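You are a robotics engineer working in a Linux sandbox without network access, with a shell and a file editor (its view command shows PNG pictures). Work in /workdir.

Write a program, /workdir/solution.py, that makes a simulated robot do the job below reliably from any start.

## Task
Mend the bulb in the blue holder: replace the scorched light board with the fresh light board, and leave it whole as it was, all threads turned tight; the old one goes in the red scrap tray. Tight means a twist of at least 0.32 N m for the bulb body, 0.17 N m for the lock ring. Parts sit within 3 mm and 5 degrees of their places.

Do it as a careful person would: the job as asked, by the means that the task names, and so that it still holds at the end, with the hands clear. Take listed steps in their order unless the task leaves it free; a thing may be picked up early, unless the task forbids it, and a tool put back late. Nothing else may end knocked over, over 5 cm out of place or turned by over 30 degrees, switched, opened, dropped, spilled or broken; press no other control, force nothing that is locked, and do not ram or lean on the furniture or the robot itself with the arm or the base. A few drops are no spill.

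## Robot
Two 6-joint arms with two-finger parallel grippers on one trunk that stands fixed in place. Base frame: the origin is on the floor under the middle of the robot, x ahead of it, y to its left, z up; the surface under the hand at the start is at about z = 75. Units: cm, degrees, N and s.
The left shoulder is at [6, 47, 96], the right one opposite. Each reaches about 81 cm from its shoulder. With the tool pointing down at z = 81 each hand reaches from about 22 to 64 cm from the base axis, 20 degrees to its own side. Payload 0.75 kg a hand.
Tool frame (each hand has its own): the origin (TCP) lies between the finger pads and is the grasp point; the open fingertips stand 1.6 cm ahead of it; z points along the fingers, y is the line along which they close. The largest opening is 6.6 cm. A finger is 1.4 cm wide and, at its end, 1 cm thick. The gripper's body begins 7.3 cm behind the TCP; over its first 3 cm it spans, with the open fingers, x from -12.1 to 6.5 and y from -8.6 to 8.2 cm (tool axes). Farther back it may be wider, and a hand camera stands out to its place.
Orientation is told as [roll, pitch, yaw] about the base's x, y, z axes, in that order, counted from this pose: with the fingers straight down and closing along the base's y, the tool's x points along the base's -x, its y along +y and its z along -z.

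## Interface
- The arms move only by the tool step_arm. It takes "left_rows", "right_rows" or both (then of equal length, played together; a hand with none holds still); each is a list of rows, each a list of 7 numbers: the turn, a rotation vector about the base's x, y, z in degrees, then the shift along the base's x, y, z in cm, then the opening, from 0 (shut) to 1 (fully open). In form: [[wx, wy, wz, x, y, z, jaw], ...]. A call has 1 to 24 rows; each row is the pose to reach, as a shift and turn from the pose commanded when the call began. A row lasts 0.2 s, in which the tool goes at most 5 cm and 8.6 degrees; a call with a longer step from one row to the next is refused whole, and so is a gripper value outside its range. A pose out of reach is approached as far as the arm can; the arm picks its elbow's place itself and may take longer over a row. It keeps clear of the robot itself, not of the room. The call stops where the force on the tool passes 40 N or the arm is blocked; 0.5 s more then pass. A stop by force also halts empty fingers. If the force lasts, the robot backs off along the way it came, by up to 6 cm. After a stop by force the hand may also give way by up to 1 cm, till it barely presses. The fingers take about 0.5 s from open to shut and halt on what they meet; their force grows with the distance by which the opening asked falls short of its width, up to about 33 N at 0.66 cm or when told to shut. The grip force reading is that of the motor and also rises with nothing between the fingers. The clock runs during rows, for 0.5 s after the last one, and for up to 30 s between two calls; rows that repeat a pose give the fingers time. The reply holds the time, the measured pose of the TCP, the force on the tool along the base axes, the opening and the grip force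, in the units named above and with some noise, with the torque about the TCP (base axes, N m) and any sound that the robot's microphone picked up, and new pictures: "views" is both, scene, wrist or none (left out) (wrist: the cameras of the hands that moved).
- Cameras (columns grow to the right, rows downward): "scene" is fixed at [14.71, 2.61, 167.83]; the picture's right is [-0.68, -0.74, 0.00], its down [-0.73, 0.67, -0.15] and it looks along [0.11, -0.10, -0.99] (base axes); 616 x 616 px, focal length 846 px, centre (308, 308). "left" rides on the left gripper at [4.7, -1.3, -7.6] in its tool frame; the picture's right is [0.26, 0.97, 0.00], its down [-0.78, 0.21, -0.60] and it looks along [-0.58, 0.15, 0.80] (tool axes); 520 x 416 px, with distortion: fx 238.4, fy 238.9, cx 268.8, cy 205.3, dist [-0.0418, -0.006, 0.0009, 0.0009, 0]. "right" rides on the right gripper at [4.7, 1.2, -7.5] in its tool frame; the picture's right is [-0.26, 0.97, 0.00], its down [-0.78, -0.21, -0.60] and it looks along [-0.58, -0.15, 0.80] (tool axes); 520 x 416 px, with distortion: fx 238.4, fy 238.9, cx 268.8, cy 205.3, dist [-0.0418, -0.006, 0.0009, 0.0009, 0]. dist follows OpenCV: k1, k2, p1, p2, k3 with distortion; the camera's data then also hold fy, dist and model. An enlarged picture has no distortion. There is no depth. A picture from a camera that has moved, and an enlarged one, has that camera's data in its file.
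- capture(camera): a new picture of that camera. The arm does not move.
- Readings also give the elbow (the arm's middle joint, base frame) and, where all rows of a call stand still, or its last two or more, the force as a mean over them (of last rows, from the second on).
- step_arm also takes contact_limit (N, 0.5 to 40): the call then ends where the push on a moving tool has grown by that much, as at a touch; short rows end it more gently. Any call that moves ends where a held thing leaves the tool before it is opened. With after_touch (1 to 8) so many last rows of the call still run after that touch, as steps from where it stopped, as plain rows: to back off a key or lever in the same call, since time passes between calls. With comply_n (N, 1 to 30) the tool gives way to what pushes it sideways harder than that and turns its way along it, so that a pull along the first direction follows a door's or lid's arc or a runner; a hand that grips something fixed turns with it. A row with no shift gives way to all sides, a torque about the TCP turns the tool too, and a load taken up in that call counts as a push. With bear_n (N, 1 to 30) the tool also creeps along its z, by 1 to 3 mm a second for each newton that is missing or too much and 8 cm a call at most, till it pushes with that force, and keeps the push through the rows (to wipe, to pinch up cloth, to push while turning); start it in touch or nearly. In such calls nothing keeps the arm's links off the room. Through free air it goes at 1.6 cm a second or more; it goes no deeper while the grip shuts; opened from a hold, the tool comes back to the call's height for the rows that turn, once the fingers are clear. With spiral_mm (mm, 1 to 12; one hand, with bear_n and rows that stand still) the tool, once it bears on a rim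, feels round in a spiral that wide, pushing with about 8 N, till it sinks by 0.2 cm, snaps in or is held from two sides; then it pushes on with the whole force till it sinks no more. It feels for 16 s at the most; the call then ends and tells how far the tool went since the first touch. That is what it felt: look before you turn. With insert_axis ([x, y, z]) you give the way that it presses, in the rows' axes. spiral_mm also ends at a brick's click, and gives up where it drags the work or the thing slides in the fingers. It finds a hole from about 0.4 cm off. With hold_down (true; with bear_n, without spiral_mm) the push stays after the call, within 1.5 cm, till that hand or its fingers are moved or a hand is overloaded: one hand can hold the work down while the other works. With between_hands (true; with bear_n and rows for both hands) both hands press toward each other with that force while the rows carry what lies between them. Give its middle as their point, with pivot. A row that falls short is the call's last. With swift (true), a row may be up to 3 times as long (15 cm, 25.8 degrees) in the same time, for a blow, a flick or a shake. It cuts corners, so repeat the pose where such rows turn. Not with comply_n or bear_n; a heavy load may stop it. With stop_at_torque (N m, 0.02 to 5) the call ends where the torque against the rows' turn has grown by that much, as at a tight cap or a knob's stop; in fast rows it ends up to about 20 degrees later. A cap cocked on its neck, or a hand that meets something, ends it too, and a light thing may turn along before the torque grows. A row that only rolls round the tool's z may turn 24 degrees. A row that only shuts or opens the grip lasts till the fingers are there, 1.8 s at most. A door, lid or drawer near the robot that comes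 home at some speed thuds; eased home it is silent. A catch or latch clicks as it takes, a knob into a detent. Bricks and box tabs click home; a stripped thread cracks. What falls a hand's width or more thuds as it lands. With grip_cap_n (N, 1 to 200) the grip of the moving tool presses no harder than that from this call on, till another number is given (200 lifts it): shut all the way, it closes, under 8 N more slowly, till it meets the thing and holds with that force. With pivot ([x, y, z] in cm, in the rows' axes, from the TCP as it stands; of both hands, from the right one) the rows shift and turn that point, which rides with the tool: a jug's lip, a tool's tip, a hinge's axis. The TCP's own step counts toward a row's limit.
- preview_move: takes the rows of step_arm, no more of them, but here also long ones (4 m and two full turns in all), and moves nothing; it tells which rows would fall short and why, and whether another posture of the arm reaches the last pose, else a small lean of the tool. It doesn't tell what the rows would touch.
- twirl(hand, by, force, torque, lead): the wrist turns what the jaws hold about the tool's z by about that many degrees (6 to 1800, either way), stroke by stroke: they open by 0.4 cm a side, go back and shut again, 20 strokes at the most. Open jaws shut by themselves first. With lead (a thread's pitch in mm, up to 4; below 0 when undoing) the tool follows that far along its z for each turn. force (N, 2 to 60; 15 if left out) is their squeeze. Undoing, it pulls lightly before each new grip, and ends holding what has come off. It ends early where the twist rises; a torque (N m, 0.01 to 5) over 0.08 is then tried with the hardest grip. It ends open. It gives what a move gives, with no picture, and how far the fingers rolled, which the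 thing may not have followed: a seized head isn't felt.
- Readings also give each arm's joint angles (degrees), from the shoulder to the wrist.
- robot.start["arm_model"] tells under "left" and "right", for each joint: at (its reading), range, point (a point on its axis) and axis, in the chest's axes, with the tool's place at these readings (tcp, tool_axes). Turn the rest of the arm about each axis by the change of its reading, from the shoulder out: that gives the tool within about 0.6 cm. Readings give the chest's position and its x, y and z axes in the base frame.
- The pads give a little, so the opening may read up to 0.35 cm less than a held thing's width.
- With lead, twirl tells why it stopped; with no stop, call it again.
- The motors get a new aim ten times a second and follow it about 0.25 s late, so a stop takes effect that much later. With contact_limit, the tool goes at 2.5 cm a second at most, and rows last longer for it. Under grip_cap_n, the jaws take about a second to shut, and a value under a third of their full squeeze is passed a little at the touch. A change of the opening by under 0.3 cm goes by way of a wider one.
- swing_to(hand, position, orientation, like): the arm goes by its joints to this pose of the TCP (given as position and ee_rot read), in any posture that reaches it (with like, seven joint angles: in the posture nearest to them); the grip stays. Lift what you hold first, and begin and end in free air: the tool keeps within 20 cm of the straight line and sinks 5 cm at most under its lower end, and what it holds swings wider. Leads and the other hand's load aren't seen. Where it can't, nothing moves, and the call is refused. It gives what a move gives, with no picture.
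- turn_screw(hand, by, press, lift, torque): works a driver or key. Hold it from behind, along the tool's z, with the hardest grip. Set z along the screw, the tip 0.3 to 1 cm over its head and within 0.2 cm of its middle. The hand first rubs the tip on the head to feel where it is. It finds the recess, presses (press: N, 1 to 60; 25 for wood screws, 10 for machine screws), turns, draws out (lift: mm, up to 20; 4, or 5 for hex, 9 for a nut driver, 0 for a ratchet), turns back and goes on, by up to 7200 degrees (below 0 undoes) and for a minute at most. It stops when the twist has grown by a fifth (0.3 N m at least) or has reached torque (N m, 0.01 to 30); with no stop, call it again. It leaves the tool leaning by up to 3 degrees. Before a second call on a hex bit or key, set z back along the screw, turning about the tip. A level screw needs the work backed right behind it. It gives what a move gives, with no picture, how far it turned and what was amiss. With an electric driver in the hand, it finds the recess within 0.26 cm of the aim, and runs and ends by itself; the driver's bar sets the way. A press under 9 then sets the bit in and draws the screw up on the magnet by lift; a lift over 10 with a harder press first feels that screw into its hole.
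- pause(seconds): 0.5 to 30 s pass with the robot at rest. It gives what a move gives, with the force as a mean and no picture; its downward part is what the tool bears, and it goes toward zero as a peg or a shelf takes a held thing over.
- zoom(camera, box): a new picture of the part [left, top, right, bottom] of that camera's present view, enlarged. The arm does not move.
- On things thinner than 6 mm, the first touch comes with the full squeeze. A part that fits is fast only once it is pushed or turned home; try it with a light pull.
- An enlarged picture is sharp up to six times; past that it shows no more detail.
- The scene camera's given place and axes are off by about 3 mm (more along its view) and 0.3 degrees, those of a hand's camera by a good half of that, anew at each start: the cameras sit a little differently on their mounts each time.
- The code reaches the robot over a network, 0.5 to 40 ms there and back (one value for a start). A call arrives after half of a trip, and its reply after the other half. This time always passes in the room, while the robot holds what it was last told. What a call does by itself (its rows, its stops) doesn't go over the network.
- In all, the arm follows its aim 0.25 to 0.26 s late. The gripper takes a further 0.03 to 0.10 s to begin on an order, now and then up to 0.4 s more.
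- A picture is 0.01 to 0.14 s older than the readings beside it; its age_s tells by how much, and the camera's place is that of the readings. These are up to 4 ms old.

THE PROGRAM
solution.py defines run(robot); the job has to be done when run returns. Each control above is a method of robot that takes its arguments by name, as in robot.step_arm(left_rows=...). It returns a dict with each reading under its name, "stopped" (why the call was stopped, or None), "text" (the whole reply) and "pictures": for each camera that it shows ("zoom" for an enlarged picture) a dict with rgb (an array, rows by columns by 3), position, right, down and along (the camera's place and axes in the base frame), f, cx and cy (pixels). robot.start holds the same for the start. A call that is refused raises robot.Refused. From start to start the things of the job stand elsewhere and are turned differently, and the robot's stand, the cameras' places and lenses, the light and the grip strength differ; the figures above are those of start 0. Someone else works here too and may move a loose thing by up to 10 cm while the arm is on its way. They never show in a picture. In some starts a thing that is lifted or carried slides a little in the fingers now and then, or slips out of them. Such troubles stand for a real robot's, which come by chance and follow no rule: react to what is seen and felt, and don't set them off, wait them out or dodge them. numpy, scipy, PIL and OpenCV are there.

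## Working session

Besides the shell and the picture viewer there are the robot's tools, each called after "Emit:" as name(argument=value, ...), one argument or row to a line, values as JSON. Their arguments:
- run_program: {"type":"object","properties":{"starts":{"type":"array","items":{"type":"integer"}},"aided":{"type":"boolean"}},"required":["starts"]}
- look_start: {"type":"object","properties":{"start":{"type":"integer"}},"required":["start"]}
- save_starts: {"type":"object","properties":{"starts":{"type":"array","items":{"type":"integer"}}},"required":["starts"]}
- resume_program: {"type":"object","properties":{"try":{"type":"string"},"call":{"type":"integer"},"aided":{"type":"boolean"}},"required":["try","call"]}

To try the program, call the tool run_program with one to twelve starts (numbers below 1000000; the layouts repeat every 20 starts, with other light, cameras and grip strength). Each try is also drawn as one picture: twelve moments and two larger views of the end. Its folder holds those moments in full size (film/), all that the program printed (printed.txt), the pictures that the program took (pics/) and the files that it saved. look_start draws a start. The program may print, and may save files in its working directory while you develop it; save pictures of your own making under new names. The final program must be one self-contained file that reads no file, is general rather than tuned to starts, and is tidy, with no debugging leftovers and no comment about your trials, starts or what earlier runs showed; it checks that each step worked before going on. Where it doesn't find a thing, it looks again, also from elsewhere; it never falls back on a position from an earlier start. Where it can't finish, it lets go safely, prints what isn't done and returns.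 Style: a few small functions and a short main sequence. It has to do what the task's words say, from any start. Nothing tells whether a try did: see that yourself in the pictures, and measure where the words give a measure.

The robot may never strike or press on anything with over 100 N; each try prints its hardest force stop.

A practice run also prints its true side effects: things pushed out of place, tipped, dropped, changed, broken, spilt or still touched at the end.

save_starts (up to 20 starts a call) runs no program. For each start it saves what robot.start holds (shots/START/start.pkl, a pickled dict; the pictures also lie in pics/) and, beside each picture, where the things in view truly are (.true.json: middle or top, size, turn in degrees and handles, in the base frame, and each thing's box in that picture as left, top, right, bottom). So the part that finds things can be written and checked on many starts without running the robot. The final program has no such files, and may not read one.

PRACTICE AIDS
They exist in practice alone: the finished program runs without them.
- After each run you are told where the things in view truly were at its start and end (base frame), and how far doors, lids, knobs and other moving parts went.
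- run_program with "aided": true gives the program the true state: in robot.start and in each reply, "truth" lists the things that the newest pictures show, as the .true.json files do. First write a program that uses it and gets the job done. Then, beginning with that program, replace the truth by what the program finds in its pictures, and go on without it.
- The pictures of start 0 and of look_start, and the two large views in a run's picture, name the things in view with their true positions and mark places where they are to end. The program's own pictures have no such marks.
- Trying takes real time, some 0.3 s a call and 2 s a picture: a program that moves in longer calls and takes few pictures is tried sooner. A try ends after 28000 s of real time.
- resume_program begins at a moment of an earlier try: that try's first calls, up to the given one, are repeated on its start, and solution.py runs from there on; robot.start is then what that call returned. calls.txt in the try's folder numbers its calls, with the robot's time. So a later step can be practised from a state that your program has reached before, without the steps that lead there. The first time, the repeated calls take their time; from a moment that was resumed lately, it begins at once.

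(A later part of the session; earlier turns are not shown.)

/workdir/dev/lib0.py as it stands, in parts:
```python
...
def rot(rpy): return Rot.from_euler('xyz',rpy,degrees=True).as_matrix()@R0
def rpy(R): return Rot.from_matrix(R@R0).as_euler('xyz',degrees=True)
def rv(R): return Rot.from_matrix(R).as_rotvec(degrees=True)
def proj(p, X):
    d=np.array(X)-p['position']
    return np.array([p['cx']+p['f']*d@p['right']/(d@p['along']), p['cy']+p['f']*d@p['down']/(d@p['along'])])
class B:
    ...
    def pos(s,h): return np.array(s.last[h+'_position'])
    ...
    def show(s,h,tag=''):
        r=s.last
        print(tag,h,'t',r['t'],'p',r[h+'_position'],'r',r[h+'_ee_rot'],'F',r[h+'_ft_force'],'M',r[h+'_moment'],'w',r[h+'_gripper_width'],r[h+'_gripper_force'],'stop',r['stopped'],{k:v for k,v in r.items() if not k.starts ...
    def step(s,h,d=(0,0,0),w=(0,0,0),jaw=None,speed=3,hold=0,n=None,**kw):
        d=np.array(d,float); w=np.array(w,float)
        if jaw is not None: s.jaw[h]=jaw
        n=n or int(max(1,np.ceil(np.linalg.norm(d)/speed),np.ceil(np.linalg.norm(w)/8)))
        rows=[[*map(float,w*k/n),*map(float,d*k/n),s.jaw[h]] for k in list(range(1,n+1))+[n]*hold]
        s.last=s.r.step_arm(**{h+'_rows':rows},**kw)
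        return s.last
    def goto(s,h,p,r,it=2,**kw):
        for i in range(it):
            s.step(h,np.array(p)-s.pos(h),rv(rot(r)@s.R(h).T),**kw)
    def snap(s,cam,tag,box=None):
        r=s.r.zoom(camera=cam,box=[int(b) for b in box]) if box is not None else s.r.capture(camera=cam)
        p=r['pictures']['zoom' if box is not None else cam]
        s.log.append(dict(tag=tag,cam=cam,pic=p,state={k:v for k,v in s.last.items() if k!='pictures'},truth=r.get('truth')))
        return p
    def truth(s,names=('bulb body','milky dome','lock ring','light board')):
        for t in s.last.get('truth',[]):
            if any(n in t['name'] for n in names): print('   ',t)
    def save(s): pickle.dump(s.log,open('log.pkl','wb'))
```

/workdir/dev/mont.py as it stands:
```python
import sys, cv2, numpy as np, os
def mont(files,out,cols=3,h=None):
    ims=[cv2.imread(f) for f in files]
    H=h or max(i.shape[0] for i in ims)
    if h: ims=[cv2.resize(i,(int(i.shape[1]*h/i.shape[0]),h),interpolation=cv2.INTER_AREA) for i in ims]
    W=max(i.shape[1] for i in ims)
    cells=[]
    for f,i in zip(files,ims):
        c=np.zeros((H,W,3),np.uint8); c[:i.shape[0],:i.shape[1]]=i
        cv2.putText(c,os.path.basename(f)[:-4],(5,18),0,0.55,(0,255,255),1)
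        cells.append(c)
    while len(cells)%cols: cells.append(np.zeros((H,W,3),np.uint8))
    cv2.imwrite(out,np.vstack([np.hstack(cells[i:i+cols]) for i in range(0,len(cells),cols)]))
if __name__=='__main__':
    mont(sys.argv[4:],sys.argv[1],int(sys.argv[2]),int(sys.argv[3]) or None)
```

View /workdir/dev/m.png

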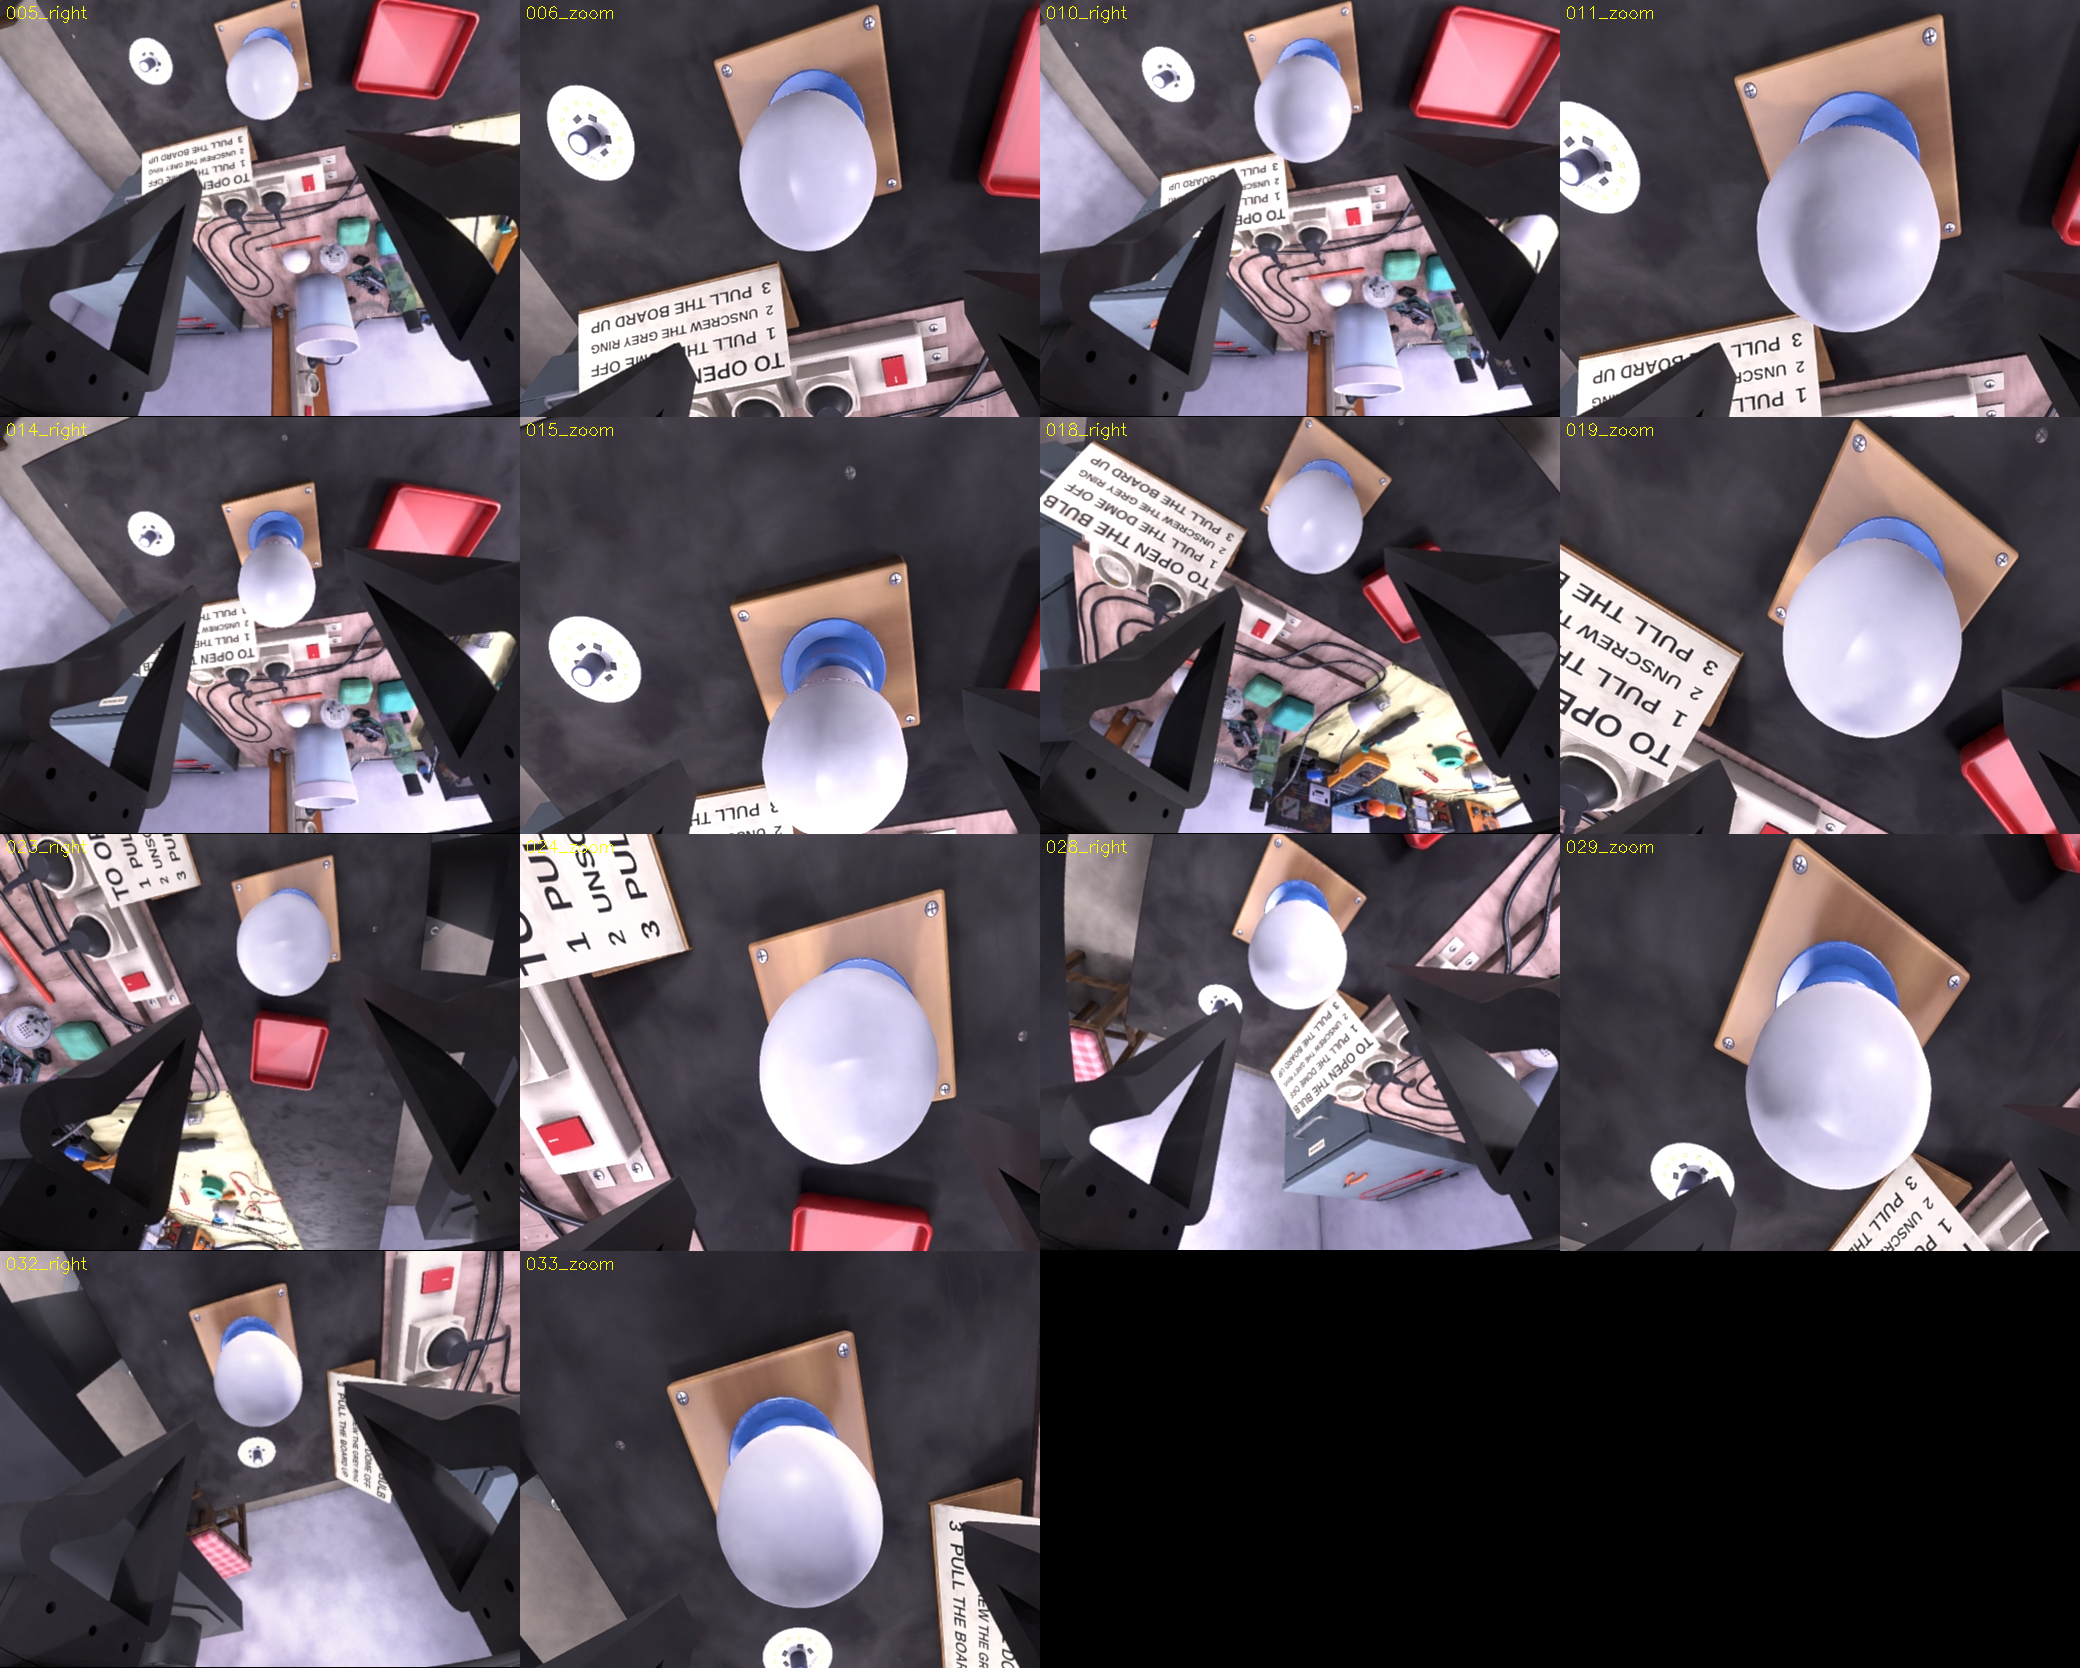

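View /workdir/dev/m2.png

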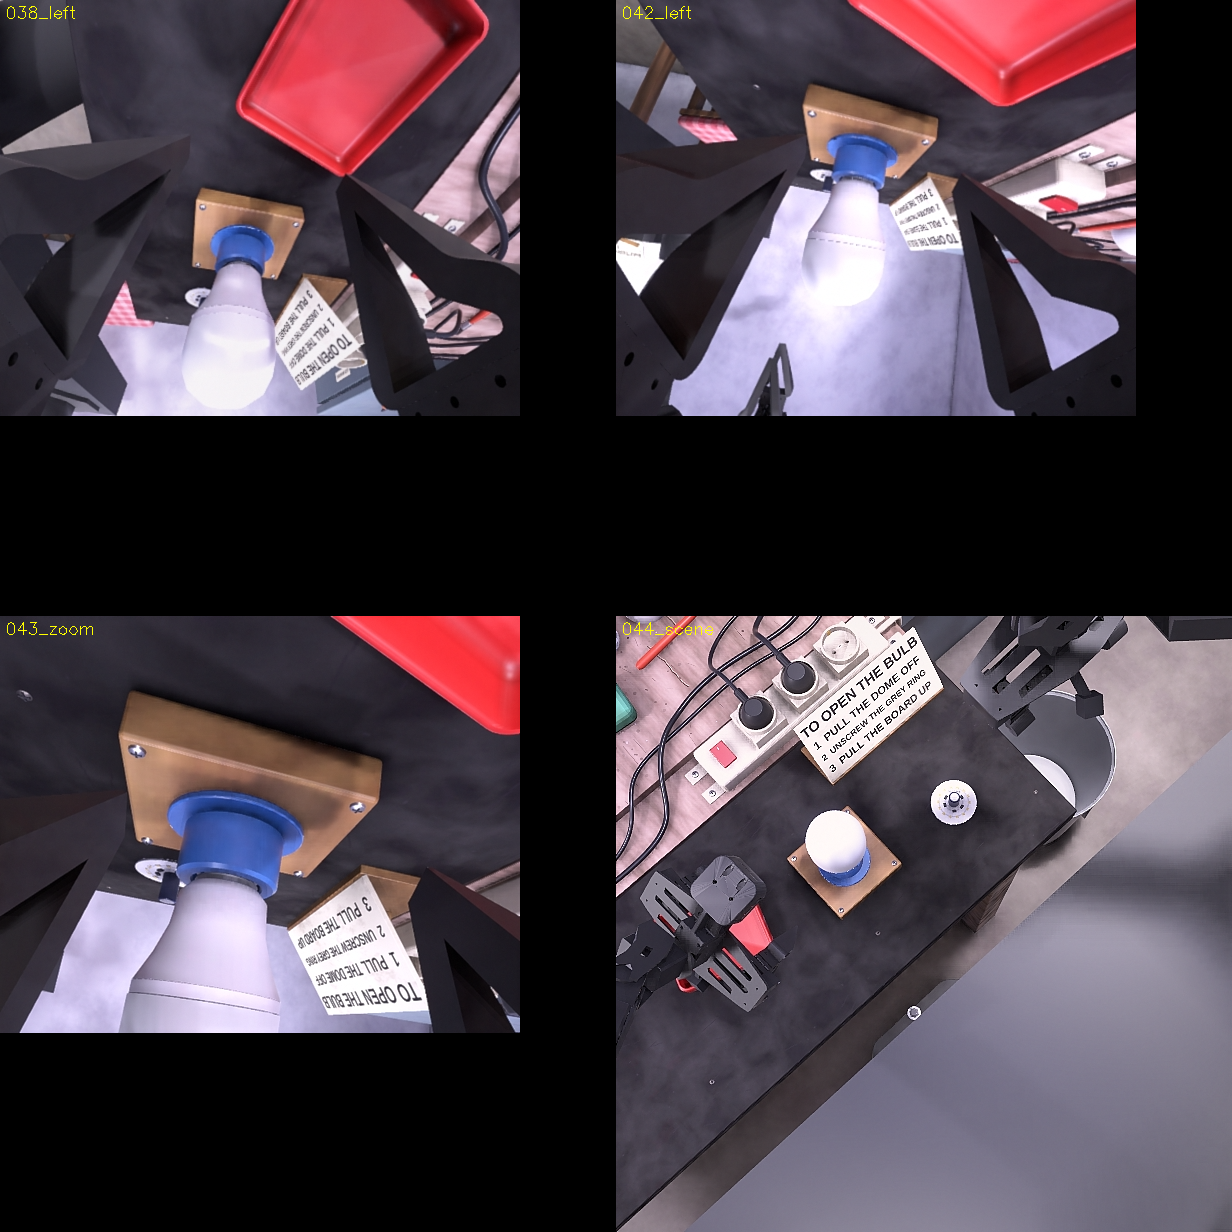

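```bash
cd /workdir; cat > dev/a1.py <<'E'
import pickle, numpy as np, cv2, sys
sys.path.insert(0,'dev')
from lib0 import *
from scipy import ndimage as ndi
L=pickle.load(open('runs/003_start0/log.pkl','rb'))
def wood(rgb):
    f=cv2.GaussianBlur(rgb,(0,0),0.8).astype(float)+1
    r,g,b=f[...,0],f[...,1],f[...,2]
    return (r>1.25*b)&(g>1.05*b)&(r<1.9*g)&(r>50)
def screws(p):
    m=wood(p['rgb'])
    holes=ndi.binary_fill_holes(m)&~m
    lab,n=ndi.label(holes)
    out=[]
    for i in range(1,n+1):
        yy,xx=np.nonzero(lab==i)
        if 20<len(yy)<900: out.append((xx.mean()+.5,yy.mean()+.5,len(yy)))
    return out
def back(p,u,z):
    d=p['along']+p['right']*(u[0]-p['cx'])/p['f']+p['down']*(u[1]-p['cy'])/p.get('fy',p['f'])
    return p['position']+d*(z-p['position'][2])/d[2]
if __name__=='__main__':
  for e in L:
    p=e['pic']
    if 'dist' in p: continue
    print(e['tag'],{k:v for k,v in p.items() if k in('f','fy','cx','cy')})
    for s in screws(p): print('   ',np.array(s),back(p,s,76.5)-[36,-4.5,0])
E
python3 dev/a1.py
```

```text
plate {'f': 3723.4, 'cx': 677.6, 'cy': 563.2}
    [105.09 274.53 436.  ] [ 4.26  3.14 76.5 ]
    [546.98 294.15 431.  ] [-3.62 -4.69 76.5 ]
    [312.52 502.59 436.  ] [-3.6   3.18 76.5 ]
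100,0,0 {'f': 446.9, 'cx': 300.0, 'cy': 412.1}
    [349.13  23.29 155.  ] [-6.27  4.54 76.5 ]
    [206.92  71.88 154.  ] [-6.28 -3.47 76.5 ]
    [371.6  183.49 101.  ] [ 1.58  4.45 76.5 ]
94,0,0 {'f': 446.9, 'cx': 300.0, 'cy': 412.1}
    [369.88  36.9  231.  ] [-5.48  4.44 76.5 ]
    [190.05  91.56 221.  ] [-5.69 -3.63 76.5 ]
94,-5,0 {'f': 446.9, 'cx': 300.0, 'cy': 412.1}
    [375.41 162.52 133.  ] [-5.5   4.08 76.5 ]
    [223.51 199.9  118.  ] [-5.83 -3.8  76.5 ]
    [389.79 302.71  82.  ] [ 2.    3.74 76.5 ]
94,0,45 {'f': 446.9, 'cx': 300.0, 'cy': 412.1}
    [298.89  26.78 247.  ] [-5.84 -3.42 76.5 ]
    [280.43  75.33 391.  ] [-3.99 -3.3  76.5 ]
    [276.13  98.15  57.  ] [-3.15 -3.06 76.5 ]
    [441.91 143.11 160.  ] [-5.66  4.71 76.5 ]
94,0,90 {'f': 446.9, 'cx': 300.0, 'cy': 412.1}
    [411.24  74.81 213.  ] [-5.95 -3.4  76.5 ]
    [242.04 122.2  172.  ] [ 1.89 -3.62 76.5 ]
    [424.53 255.36 115.  ] [-5.81  4.76 76.5 ]
94,0,-45 {'f': 446.9, 'cx': 300.0, 'cy': 412.1}
    [240.07  31.04 259.  ] [-5.5   4.16 76.5 ]
    [394.36 148.45 180.  ] [ 2.44  3.97 76.5 ]
    [168.62 209.94 132.  ] [-5.68 -3.83 76.5 ]
94,0,-90 {'f': 446.9, 'cx': 300.0, 'cy': 412.1}
    [324.07  99.37 196.  ] [ 2.19  3.99 76.5 ]
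    [162.66 147.49 173.  ] [-5.85  4.14 76.5 ]
side2 {'f': 458.8, 'cx': 278.8, 'cy': 312.8}
    [137.22 135.67 191.  ] [-4.87  3.09 76.5 ]
    [357.67 191.56 155.  ] [ 3.12  3.39 76.5 ]
side2 {'f': 846.2, 'cx': 308.0, 'cy': 308.0}
    [177.8  242.32  33.  ] [ 4.28  3.14 76.5 ]
    [278.18 246.82  28.  ] [-3.61 -4.68 76.5 ]
    [225.22 294.09  29.  ] [-3.6   3.15 76.5 ]
```

```bash
cd /workdir; cat > dev/a2.py <<'E'
import sys
sys.path.insert(0,'dev')
from a1 import *
from scipy.optimize import least_squares
def axes(p): return np.array([p['right'],p['down'],p['along']]).T
def project(p,X,C=None,A=None):
    C=p['position'] if C is None else C; A=axes(p) if A is None else A
    q=(np.asarray(X,float)-C)@A
    x,y=q[...,0]/q[...,2],q[...,1]/q[...,2]
    if 'dist' in p:
        k1,k2,p1,p2,k3=p['dist']; r2=x*x+y*y; k=1+r2*(k1+r2*(k2+r2*k3))
        x,y=x*k+2*p1*x*y+p2*(r2+2*x*x), y*k+p1*(r2+2*y*y)+2*p2*x*y
    return np.stack([p['cx']+p['f']*x,p['cy']+p.get('fy',p['f'])*y],-1)
if __name__=='__main__':
    ims=[]
    for i in (-4,-3,-2):
        p=L[i]['pic']
        im=cv2.resize(p['rgb'],None,fx=3,fy=3,interpolation=cv2.INTER_CUBIC)
        if i==-4: im=im[540:1248,480:1020]
        if i==-3: im=im[240:948,480:1020]
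        if i==-2: im=im[150:1251,300:1200]; im=cv2.resize(im,(579,708))
        ims.append(im)
    cv2.imwrite('dev/m.png',np.hstack(ims)[...,::-1])
E
python3 dev/a2.py
```

```text
(no output)
```

View /workdir/dev/m.png

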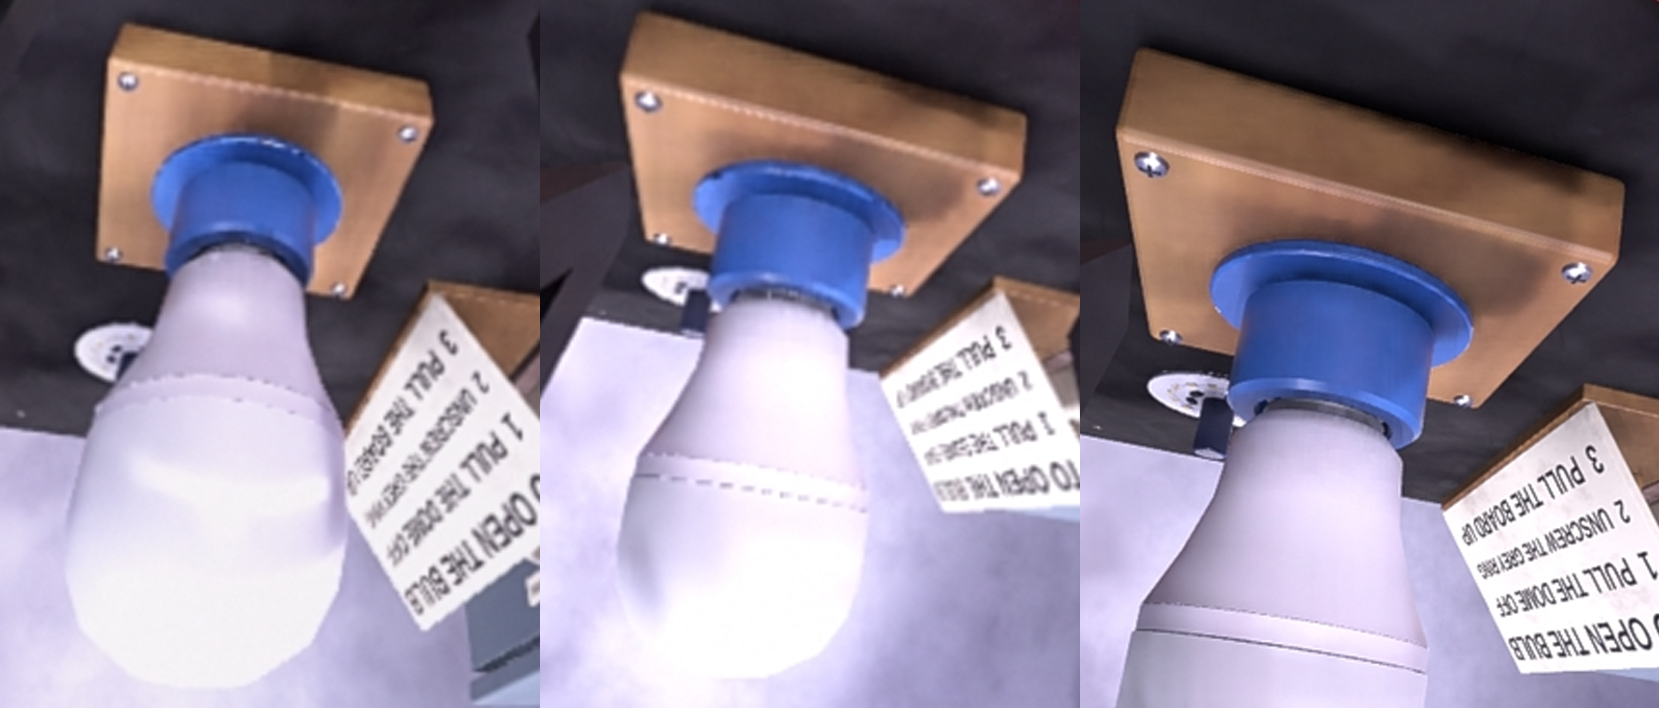

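```bash
cd /workdir; cat > dev/a3.py <<'E'
import sys
sys.path.insert(0,'dev')
from a2 import *
S=3.9; ZP=76.5
def pnp(p,X,U):
    def res(x): return (project(p,X,p['position']+x[:3],Rot.from_rotvec(x[3:]).as_matrix()@axes(p))-U).ravel()
    r=least_squares(res,np.zeros(6)); x=r.x
    print('shift',x[:3],'rot',np.degrees(x[3:]),'res',r.fun)
    q=dict(p); q['position']=p['position']+x[:3]; A=Rot.from_rotvec(x[3:]).as_matrix()@axes(p); q['right'],q['down'],q['along']=A.T
    return q
def ray(p,u):
    x=np.array([(u[0]-p['cx'])/p['f'],(u[1]-p['cy'])/p.get('fy',p['f'])])
    if 'dist' in p:
        x=cv2.undistortPoints(np.array([[u]],float),np.array([[p['f'],0,p['cx']],[0,p['fy'],p['cy']],[0,0,1]]),p['dist'])[0,0]
    return axes(p)@[x[0],x[1],1]
def near(p,u,c=(36,-4.5)):
    d=ray(p,u); t=(np.array(c)-p['position'][:2])@d[:2]/(d[:2]@d[:2]); X=p['position']+t*d
    return np.linalg.norm(X[:2]-c),X[2]
def onz(p,u,z):
    d=ray(p,u); return p['position']+d*(z-p['position'][2])/d[2]-[36,-4.5,0]
if __name__=='__main__':
    X=np.array([[-S,S,ZP],[S,S,ZP],[-S,-S,ZP],[S,-S,ZP]])+[36,-4.5,0]
    f1=lambda u:(np.array(u,float)+[480,540])/3
    f2=lambda u:(np.array(u,float)+[480-540,240])/3
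    f3=lambda u:((np.array(u,float)-[1080,0])/0.643+[300,150])/3
    p=pnp(L[-4]['pic'],X,f1([[127,81],[408,133],[113,254],[339,289]]))
    for u in [(109,60),(434,120),(96,260),(345,295)]: print('corner',onz(p,f1(u),ZP))
    for u in [(125,25),(428,85)]: print('foot',onz(p,f1(u),75))
    for u in [(97,405),(85,440),(75,475),(66,520),(66,550),(72,590),(77,610),(100,640),(125,667),(160,681),(205,688),(245,683),(290,652),(318,628),(338,575),(347,520),(347,460),(338,425)]: print('dome',np.array(near(p,f1(u))))
    p=pnp(L[-3]['pic'],X,f2([[648,100],[988,186],[661,239],[897,290]]))
    for u in [(620,78),(1026,168)]: print('corner',onz(p,f2(u),ZP))
    for u in [(638,14),(1026,115)]: print('foot',onz(p,f2(u),75))
    for u in [(640,455),(632,478),(620,540),(618,570),(622,605),(640,635),(668,665),(730,679),(765,677),(820,650),(850,620),(864,575),(869,515),(869,492)]: print('dome',np.array(near(p,f2(u))))
    p=pnp(L[-2]['pic'],X,f3([[1151,164],[1577,272],[1170,336],[1463,400]]))
    for u in [(1116,130),(1620,258)]: print('corner',onz(p,f3(u),ZP))
    for u in [(1137,49),(1623,182)]: print('foot',onz(p,f3(u),75))
    for u in [(1211,285),(1474,330),(1243,310),(1433,340),(1227,390),(1424,425),(1232,435),(1402,460),(1215,480),(1404,520),(1180,550),(1142,603),(1424,645),(1137,630),(1426,668)]: print('prof',np.array(near(p,f3(u))))
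E
python3 dev/a3.py
```

```text
shift [-0.27 -0.04 -0.58] rot [-2.92 -0.3  -0.79] res [-0.   -0.05 -0.01  0.05  0.01  0.05  0.   -0.05]
corner [-4.4  4.5 76.5]
corner [ 4.44  4.56 76.5 ]
corner [-4.45 -4.38 76.5 ]
corner [ 4.2  -4.21 76.5 ]
foot [-4.33  4.56 75.  ]
foot [ 4.43  4.54 75.  ]
dome [ 2.87 83.39]
dome [ 2.94 84.19]
dome [ 2.97 84.93]
dome [ 2.92 85.8 ]
dome [ 2.78 86.33]
dome [ 2.5  86.98]
dome [ 2.32 87.29]
dome [ 1.79 87.72]
dome [ 1.24 88.09]
dome [ 0.56 88.26]
dome [ 0.28 88.32]
dome [ 1.01 88.22]
dome [ 1.84 87.72]
dome [ 2.37 87.33]
dome [ 2.76 86.43]
dome [ 2.95 85.4 ]
dome [ 2.97 84.16]
dome [ 2.76 83.36]
shift [ 0.06  0.25 -0.33] rot [-0.35 -2.2   1.79] res [-0.05  0.03  0.07 -0.03  0.11 -0.03 -0.14  0.04]
corner [-4.44  4.47 76.5 ]
corner [ 4.32  5.01 76.5 ]
foot [-4.4   4.59 75.  ]
foot [ 4.32  4.76 75.  ]
dome [ 2.82 83.61]
dome [ 2.89 84.18]
dome [ 2.87 85.63]
dome [ 2.78 86.31]
dome [ 2.53 87.08]
dome [ 2.  87.7]
dome [ 1.24 88.3 ]
dome [ 0.24 88.45]
dome [ 1.05 88.3 ]
dome [ 2.25 87.51]
dome [ 2.86 86.72]
dome [ 3.05 85.64]
dome [ 2.97 84.2 ]
dome [ 2.9  83.64]
shift [ 0.04  0.3  -0.46] rot [-0.73 -2.32  1.79] res [-0.   -0.06 -0.01  0.06  0.02  0.09 -0.   -0.09]
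corner [-4.41  4.64 76.5 ]
corner [ 4.38  4.72 76.5 ]
foot [-4.38  4.7  75.  ]
foot [ 4.28  4.76 75.  ]
prof [ 2.84 76.76]
prof [ 2.93 76.6 ]
prof [ 2.1  77.09]
prof [ 2.07 76.91]
prof [ 2.09 78.92]
prof [ 2.14 78.89]
prof [ 1.82 79.84]
prof [ 1.78 79.72]
prof [ 1.98 80.85]
prof [ 2.01 81.02]
prof [ 2.38 82.4 ]
prof [ 2.88 83.56]
prof [ 2.78 83.54]
prof [ 2.86 84.08]
prof [ 2.88 83.99]
```

```bash
cd /workdir; cat > dev/vis0.py <<'E'
from scipy import ndimage as ndi
from scipy.optimize import least_squares
from scipy.spatial import ConvexHull
SCREWS=np.array([[x,y,76.65] for x in(-3.95,3.95) for y in(-3.95,3.95)])
def axes(p): return np.array([p['right'],p['down'],p['along']]).T
def project(p,X,C=None,A=None):
    C=p['position'] if C is None else C; A=axes(p) if A is None else A
    q=(np.asarray(X,float)-C)@A
    x,y=q[...,0]/q[...,2],q[...,1]/q[...,2]
    if 'dist' in p:
        k1,k2,p1,p2,k3=p['dist']; r2=x*x+y*y; k=1+r2*(k1+r2*(k2+r2*k3))
        x,y=x*k+2*p1*x*y+p2*(r2+2*x*x), y*k+p1*(r2+2*y*y)+2*p2*x*y
    return np.stack([p['cx']+p['f']*x,p['cy']+p.get('fy',p['f'])*y],-1)
def wood(rgb):
    f=cv2.GaussianBlur(rgb,(0,0),0.8).astype(float)+1
    r,g,b=f[...,0],f[...,1],f[...,2]
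    return (r>1.2*b)&(g>1.02*b)&(r<1.9*g)&(r>50)
def screws(p):
    m=wood(p['rgb'])
    m=ndi.binary_closing(m,iterations=1)
    holes=ndi.binary_fill_holes(m)&~m
    lab,n=ndi.label(holes)
    out=[]
    for i in range(1,n+1):
        yy,xx=np.nonzero(lab==i)
        if 12<len(yy)<900: out.append((xx.mean()+.5,yy.mean()+.5))
    return np.array(out).reshape(-1,2)
def circle(r,z,n=72):
    a=np.arange(n)*2*np.pi/n
    return np.c_[r*np.cos(a),r*np.sin(a),np.full(n,z)]
DOME=np.vstack([circle(2.95,84.5)]+[circle(2.94*np.cos(a),85.7+2.94*np.sin(a)) for a in np.radians(np.arange(0,90,5))])
def hull(U):
    i=ConvexHull(U).vertices
    t=U[np.roll(i,-1)]-U[np.roll(i,1)]; t/=np.linalg.norm(t,axis=1)[:,None]
    return i,np.c_[t[:,1],-t[:,0]]
def edges(img,U,N,w,sign=-1):
    s=np.arange(-w,w+.1,.5)
    P=U[:,None]+N[:,None]*s[None,:,None]-.5
    v=ndi.map_coordinates(img,[P[...,1],P[...,0]],order=1,cval=np.nan)
    g=np.gradient(v,axis=1)*2
    g=np.abs(g) if sign==0 else sign*g
    ok=~np.isnan(g).any(1); g=np.nan_to_num(g)
    k=g[:,1:-1].argmax(1)+1; r=np.arange(len(U))
    a,b,c=g[r,k-1],g[r,k],g[r,k+1]
    d=s[k]+.5*np.clip(.5*(a-c)/(a-2*b+c-1e-9),-1,1)
    return U+N*d[:,None],np.where(ok,b,0)
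def locate(p,H,model=DOME,draw=None):
    H=np.array([H[0],H[1],0.])
    S=screws(p); U=project(p,SCREWS+H)
    best=None
    for s in S:
        for u in U:
            D=np.linalg.norm(S[:,None]-(U+s-u)[None],axis=2); d=D.min(0)
            sc=(np.maximum(0,1-d/(p['f']*.04))).sum()-np.linalg.norm(s-u)/p['f']*3
            if best is None or sc>best[0]: best=(sc,d<p['f']*.04,D.argmin(0))
    XS=SCREWS[best[1]]+H; US=S[best[2][best[1]]]
    img=cv2.GaussianBlur(p['rgb'].min(2).astype(np.float32),(0,0),1.0)
    x=np.zeros(6); XE=np.zeros((0,3)); UE=NE=np.zeros((0,2))
    pose=lambda x:(p['position']+x[:3],Rot.from_rotvec(x[3:],degrees=True).as_matrix()@axes(p))
    for w in (0,14,8,4,3):
        if w:
            U=project(p,model+H,*pose(x)); i,N=hull(U)
            UE,g=edges(img,U[i],N,w*p['f']/450); ok=g>8
            XE,UE,NE=(model+H)[i][ok],UE[ok],N[ok]
        def res(x):
            C,A=pose(x)
            return np.r_[3*(project(p,XS,C,A)-US).ravel(),((project(p,XE,C,A)-UE)*NE).sum(1),x[:3]/1.5,x[3:]/6]
        r=least_squares(res,x,loss='soft_l1',f_scale=1); x=r.x
    if draw is not None:
        im=p['rgb'].copy()
        for u in UE: cv2.circle(im,tuple(np.int32(u)),1,(255,0,0),-1)
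        for u in project(p,SCREWS+H,*pose(x)): cv2.circle(im,tuple(np.int32(u)),1,(0,255,0),-1)
        draw.append(im)
    n=len(XS)
    return x,(n,np.abs(r.fun[:2*n]).max()/3,len(XE),np.median(np.abs(r.fun[2*n:-6])))
def tool_true(p,x,pos,R):
    D=Rot.from_rotvec(x[3:],degrees=True).as_matrix()
    return p['position']+x[:3]+D@(np.array(pos)-p['position']),D@R
E
cat > dev/a4.py <<'E'
exec(open('dev/lib0.py').read()+open('dev/vis0.py').read())
L=pickle.load(open('runs/003_start0/log.pkl','rb'))
for e in L[1:-1]:
    p=e['pic']; h=e['cam']; st=e['state']
    try: x,q=locate(p,[36,-4.5])
    except Exception as ex: print(ex); continue
    P,R=tool_true(p,x,st[h+'_position'],rot(st[h+'_ee_rot']))
    print(e['tag'],'dist' in p,'dpos',P-st[h+'_position'],'drot',x[3:],np.array(q),st[h+'_joint angles'])
E
python3 dev/a4.py
```

```text
100,0,0 True dpos [ 0.1   0.56 -0.34] drot [-2.59 -5.49  0.09] [ 3.    1.14 75.    0.17] [54.9, 35.6, 0.0, 48.4, -0.1, 96.0, 54.8]
100,0,0 False dpos [ 0.07  0.53 -0.31] drot [-2.51 -5.59  0.3 ] [ 3.    2.21 76.    0.28] [54.9, 35.6, 0.0, 48.4, -0.1, 96.0, 54.8]
94,0,0 True dpos [ 0.13  0.54 -0.3 ] drot [-2.91 -5.19  1.38] [ 2.    0.73 75.    0.25] [54.7, 35.8, 0.0, 60.8, 0.3, 84.0, 54.6]
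94,0,0 False dpos [ 0.1   0.51 -0.27] drot [-2.67 -5.3   1.7 ] [ 2.    1.59 76.    0.47] [54.7, 35.8, 0.0, 60.8, 0.3, 84.0, 54.6]
94,-5,0 True dpos [ 0.34  0.46 -0.31] drot [-1.84 -4.94  2.17] [ 3.    1.33 71.    0.31] [59.7, 28.9, 0.0, 71.3, -0.2, 79.7, 59.7]
94,-5,0 False dpos [ 0.31  0.46 -0.23] drot [-1.84 -4.95  2.15] [ 3.    2.82 57.    0.62] [59.7, 28.9, 0.0, 71.3, -0.2, 79.7, 59.7]
94,0,45 True dpos [ 0.16  0.54 -0.35] drot [-3.16 -5.33  0.99] [ 2.    1.01 84.    0.19] [54.5, 35.5, 0.0, 60.3, 0.4, 84.7, 9.2]
94,0,45 False dpos [ 0.15  0.52 -0.3 ] drot [-3.14 -5.39  1.1 ] [ 2.    1.47 86.    0.31] [54.5, 35.5, 0.0, 60.3, 0.4, 84.7, 9.2]
94,0,90 True dpos [ 0.11  0.59 -0.29] drot [-3.36 -5.78  1.84] [ 2.    1.22 75.    0.17] [54.6, 35.6, 0.0, 60.4, 0.2, 83.9, -35.7]
94,0,90 False dpos [ 0.12  0.57 -0.24] drot [-3.2  -5.66  1.62] [ 3.    2.34 74.    0.25] [54.6, 35.6, 0.0, 60.4, 0.2, 83.9, -35.7]
94,0,-45 True dpos [ 0.07  0.52 -0.32] drot [-2.45 -5.28  1.25] [ 3.    1.89 74.    0.4 ] [54.8, 36.7, 0.0, 60.4, 0.0, 84.2, 100.0]
94,0,-45 False dpos [ 0.05  0.54 -0.27] drot [-2.49 -5.33  1.28] [ 3.    2.73 78.    0.59] [54.8, 36.7, 0.0, 60.4, 0.0, 84.2, 100.0]
94,0,-90 True dpos [-0.02  0.49 -0.3 ] drot [-2.04 -6.03  1.61] [ 2.    0.9  84.    0.32] [55.1, 35.3, 0.0, 60.3, -0.4, 84.3, 145.2]
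94,0,-90 False dpos [-0.04  0.52 -0.27] drot [-2.12 -6.21  1.69] [ 2.    1.69 83.    0.45] [55.1, 35.3, 0.0, 60.3, -0.4, 84.3, 145.2]
side True dpos [-0.1  -1.02  1.35] drot [ 4.76  1.09 -1.68] [ 2.    1.24 51.    0.48] [52.5, 35.5, 0.0, 80.4, 0.2, 64.0, -37.9]
side2 True dpos [0.51 0.44 0.19] drot [ 0.8  -2.08  0.77] [ 2.    0.81 26.    0.3 ] [44.3, 30.5, 0.0, 103.8, 62.6, 31.2, -96.4]
side2 False dpos [ 0.43  0.79 -0.04] drot [-1.59 -2.09  1.43] [ 2.    1.35 30.    0.23] [44.3, 30.5, 0.0, 103.8, 62.6, 31.2, -96.4]
```

```bash
cd /workdir; cat > dev/e2.py <<'E'
def servo(b,h,H,P,yaw,n=3,model=DOME,tag=''):
    for i in range(n+1):
        p=b.snap(h,tag or 'servo')
        x,q=locate(p,H,model)
        T,R=tool_true(p,x,b.pos(h),b.R(h))
        print('servo read',b.pos(h),'true',T,rpy(R),'off',T-b.pos(h),x[3:],np.array(q))
        if i==n: break
        b.step(h,np.array(P)-T,rv(rot([0,0,yaw])@R.T))
    return T,R
def run(robot):
    b=B(robot)
    H=np.array([36,-4.5,0])
    b.goto('left',[36,22,100],[0,0,0],it=1)
    b.goto('right',H+[0,0,96],[0,0,0])
    T,R=servo(b,'right',H,H+[0,0,93],0)
    T,R=servo(b,'right',H,H+[0,0,90],0,2)
    b.step('right',H+[0,0,86.3]-T,speed=1,contact_limit=15); b.show('right','down')
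    b.snap('right','down')
    try: servo(b,'right',H,H+[0,0,86.3],0,0)
    except Exception as e: print(e)
    R=Rot.from_euler('x',-40,degrees=True).as_matrix()@rot([0,0,-90])
    b.goto('left',[36,14,90],[0,0,-90],it=1)
    b.goto('left',[36,9,84],rpy(R)); b.show('left')
    b.snap('left','side',[130,100,390,308])
    b.step('right',jaw=0,hold=4,grip_cap_n=20); b.show('right','grip')
    b.snap('left','side',[130,100,390,308])
    b.snap('right','grip')
    for i in range(8):
        b.step('right',[0,0,.4],hold=1); b.show('right','pull')
    b.snap('left','side',[130,100,390,308])
    b.step('right',[0,0,5]); b.show('right','up')
    b.snap('right','up')
    b.snap('left','side',[130,100,390,308])
    b.step('right',[0,-15,0]); b.show('right','up')
    sc=robot.start['pictures']['scene']
    u=proj(sc,[36,-4.5,84]); b.snap('scene','open',[u[0]-50,u[1]-50,u[0]+50,u[1]+50]); b.truth()
    b.snap('left','side',[160,130,320,258])
    b.save()
E
cat dev/lib0.py dev/vis0.py dev/e2.py > solution.py
```

```text
(no output)
```

Emit:
run_program(
  starts=[0],
  aided=true,
)

```text
start 0: the program ran to its end; ended at 28 s after 40 calls; force stops 0; side effects: mend dome is still touched; picture: runs/004_start0/film.png
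truly, at the start (base frame, cm): bulb body middle [36.0, -4.5, 80.8], turned -90.0 degrees; fresh light board middle [33.1, -18.3, 76.1], turned 46.0 degrees; milky dome middle [36.0, -4.5, 86.6], turned -90.0 degrees; red scrap tray top [39.3, 11.3, 75.4], turned -108.0 degrees; red scrap tray middle [39.3, 11.3, 76.1], turned -108.0 degrees; spring stand iron plug middle [53.7, -14.0, 80.1], turned 90.0 degrees; iron strip switch middle [53.6, -2.5, 78.1], turned to -12.0 degrees (shut -12.0, open 12.0); short stand iron plug middle [53.7, -8.0, 80.1], turned 90.0 degrees; empty bulb housing middle [60.1, 22.8, 76.9], turned 71.0 degrees; worn green sponge middle [66.8, 3.8, 78.0]; spring stand iron cord middle [67.1, -4.8, 78.0]; teal sponge middle [69.7, 11.4, 78.3]; short stand iron cord middle [68.1, -6.3, 77.1]; bottle cap middle [76.6, 10.8, 91.3], turned -90.0 degrees; spare led board middle [72.0, -0.1, 79.3], turned -93.0 degrees; flux brush middle [69.1, -8.9, 77.0], turned -85.0 degrees
truly, at the end (base frame, cm): bulb body middle [36.0, -4.5, 80.8], turned -90.0 degrees; fresh light board middle [33.1, -18.3, 76.1], turned 46.0 degrees; lock ring middle [36.0, -4.5, 84.9], turned -90.0 degrees; milky dome middle [36.3, -19.6, 94.2], turned -90.0 degrees; scorched light board middle [36.0, -4.5, 85.0], turned -90.0 degrees; red scrap tray top [39.3, 11.3, 75.4], turned -108.0 degrees; red scrap tray middle [39.3, 11.3, 76.1], turned -108.0 degrees; iron strip switch middle [53.6, -2.5, 78.1], turned to -12.0 degrees (shut -12.0, open 12.0); spring stand iron plug middle [53.7, -14.0, 80.1], turned 90.0 degrees; short stand iron plug middle [53.7, -8.0, 80.1], turned 90.0 degrees; empty bulb housing middle [60.1, 22.8, 76.9], turned 71.0 degrees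; worn green sponge middle [66.8, 3.8, 78.0]; teal sponge middle [69.7, 11.4, 78.3]; spring stand iron cord middle [67.1, -4.8, 78.0]; short stand iron cord middle [68.1, -6.3, 77.1]; desoldering pump middle [65.6, 32.5, 76.3], turned -173.0 degrees
truly, parts that move: iron strip switch turns from -12 (shut) to 12 (open) degrees: -12 at the start, -12 to -12 on the way, -12 at the end
   0.31]
down right t 10.6 p [35.96, -4.9, 86.78] r [3.3, 4.9, -1.4] F [1.0, 0.9, 3.0] M [-0.13, 0.1, 0.01] w 6.6 0.1 stop None {}
servo read [35.96 -4.9  86.78] true [36.01 -4.65 86.39] [0.76 0.69 1.05] off [ 0.05  0.25 -0.39] [-2.55 -4.2   2.57] [ 2.    0.49 30.    0.6 ]
 left t 15.9 p [36.18, 8.89, 83.99] r [-0.1, -40.5, -89.4] F [1.6, -0.9, 1.6] M [-0.03, 0.03, 0.06] w 6.61 0.1 stop None {}
grip right t 17.8 p [35.96, -5.03, 86.59] r [3.2, 5.0, -1.8] F [-0.1, 0.0, 5.3] M [-0.19, 0.1, 0.0] w 5.82 19.2 stop None {}
pull right t 18.8 p [35.95, -5.04, 86.59] r [3.1, 5.0, -1.8] F [-1.7, -2.4, 0.0] M [0.18, -0.15, 0.03] w 5.82 19.7 stop None {}
pull right t 19.7 p [35.86, -5.14, 86.61] r [2.8, 5.2, -1.8] F [-1.5, -1.4, -1.9] M [0.19, -0.1, -0.02] w 5.82 18.8 stop None {'heard': 'pop'}
pull right t 20.6 p [35.94, -5.08, 86.91] r [2.8, 5.3, -1.8] F [-1.0, -0.9, -2.8] M [0.18, -0.09, 0.01] w 5.82 19.4 stop None {}
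pull right t 21.5 p [35.88, -5.16, 87.06] r [2.5, 5.5, -1.8] F [-1.2, 0.3, -3.6] M [0.23, -0.07, -0.01] w 5.82 19.5 stop None {}
pull right t 22.4 p [35.88, -5.14, 87.22] r [2.4, 5.6, -1.8] F [4.2, 5.2, -3.7] M [0.14, -0.12, -0.02] w 5.82 19.2 stop None {}
pull right t 23.3 p [35.87, -5.15, 87.5] r [2.3, 5.7, -1.8] F [1.3, 2.0, -4.7] M [0.2, -0.05, 0.03] w 5.82 18.9 stop None {}
pull right t 24.2 p [35.84, -5.15, 87.7] r [2.2, 5.8, -1.8] F [2.5, 4.2, -5.4] M [0.16, -0.07, -0.04] w 5.82 19.1 stop None {}
pull right t 25.1 p [35.79, -5.26, 88.03] r [1.8, 6.0, -1.9] F [1.2, 2.1, -4.3] M [0.18, -0.07, -0.02] w 5.82 19.0 stop None {}
up right t 26.1 p [36.0, -5.07, 93.03] r [1.9, 6.0, -1.9] F [1.2, 1.0, -2.9] M [0.14, -0.03, 0.02] w 5.82 19.5 stop None {}
up right t 27.6 p [36.0, -19.84, 94.12] r [2.5, 5.8, -1.9] F [5.5, 4.9, -0.8] M [-0.14, 0.11, 0.02] w 5.82 19.3 stop None {}
    {'name': 'bulb body', 'centre': [36.0, -4.5, 80.8], 'size': [5.8, 5.8, 7.3], 'yaw': -90.0, 'tilt': 0, 'foot_top_z': [77.1, 84.4]}
    {'name': 'fresh light board', 'centre': [33.1, -18.3, 76.1], 'size': [5.2, 5.2, 2.2], 'yaw': 46.0, 'tilt': 0, 'foot_top_z': [75.0, 77.2]}
    {'name': 'lock ring', 'centre': [36.0, -4.5, 84.9], 'size': [5.2, 5.2, 1.4], 'yaw': -90.0, 'tilt': 0, 'foot_top_z': [84.2, 85.6]}
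    {'name': 'milky dome', 'centre': [36.3, -19.6, 94.2], 'size': [5.9, 5.9, 4.2], 'yaw': -90.0, 'tilt': 2, 'foot_top_z': [92.0, 96.5]}
    {'name': 'scorched light board', 'centre': [36.0, -4.5, 85.0], 'size': [5.2, 5.2, 2.2], 'yaw': -90.0, 'tilt': 0, 'foot_top_z': [84.0, 86.1]}
```

```bash
cd /workdir; head -8 runs/004_start0/printed.txt; P=runs/004_start0/pics; python3 dev/mont.py dev/m.png 4 0 $(ls $P/*.png | tail -n 12 )
```

```text
servo read [36.02 -4.54 95.96] true [36.17 -3.99 95.62] [-2.92 -5.51  1.15] off [ 0.15  0.55 -0.34] [-2.78 -5.33  1.21] [ 2.    0.85 76.    0.18]
servo read [36.22 -5.18 93.61] true [36.29 -4.76 93.12] [-0.52 -0.37 -0.09] off [ 0.07  0.42 -0.49] [-3.29 -5.32  1.64] [ 2.    0.71 74.    0.14]
servo read [35.82 -4.84 93.47] true [35.88 -4.4  92.95] [ 0.03  0.2  -0.06] off [ 0.06  0.44 -0.52] [-3.23 -5.26  1.5 ] [ 2.    0.69 75.    0.17]
servo read [35.74 -4.82 93.32] true [35.82 -4.43 92.8 ] [0.19 0.43 0.2 ] off [ 0.08  0.39 -0.52] [-3.16 -5.23  1.77] [ 2.    0.7  76.    0.19]
servo read [35.74 -4.82 93.32] true [35.82 -4.42 92.8 ] [0.16 0.43 0.18] off [ 0.08  0.4  -0.52] [-3.19 -5.23  1.75] [ 2.    0.65 76.    0.2 ]
servo read [35.92 -4.87 90.95] true [35.96 -4.49 90.51] [0.21 0.07 0.27] off [ 0.04  0.38 -0.44] [-3.23 -5.    1.81] [ 2.    0.86 75.    0.29]
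servo read [35.94 -4.88 90.46] true [35.97 -4.48 89.98] [0.2  0.1  0.42] off [ 0.03  0.4  -0.48] [-3.24 -4.97  1.96] [ 2.    0.83 74.    0.31]
down right t 10.6 p [35.96, -4.9, 86.78] r [3.3, 4.9, -1.4] F [1.0, 0.9, 3.0] M [-0.13, 0.1, 0.01] w 6.6 0.1 stop None {}
```

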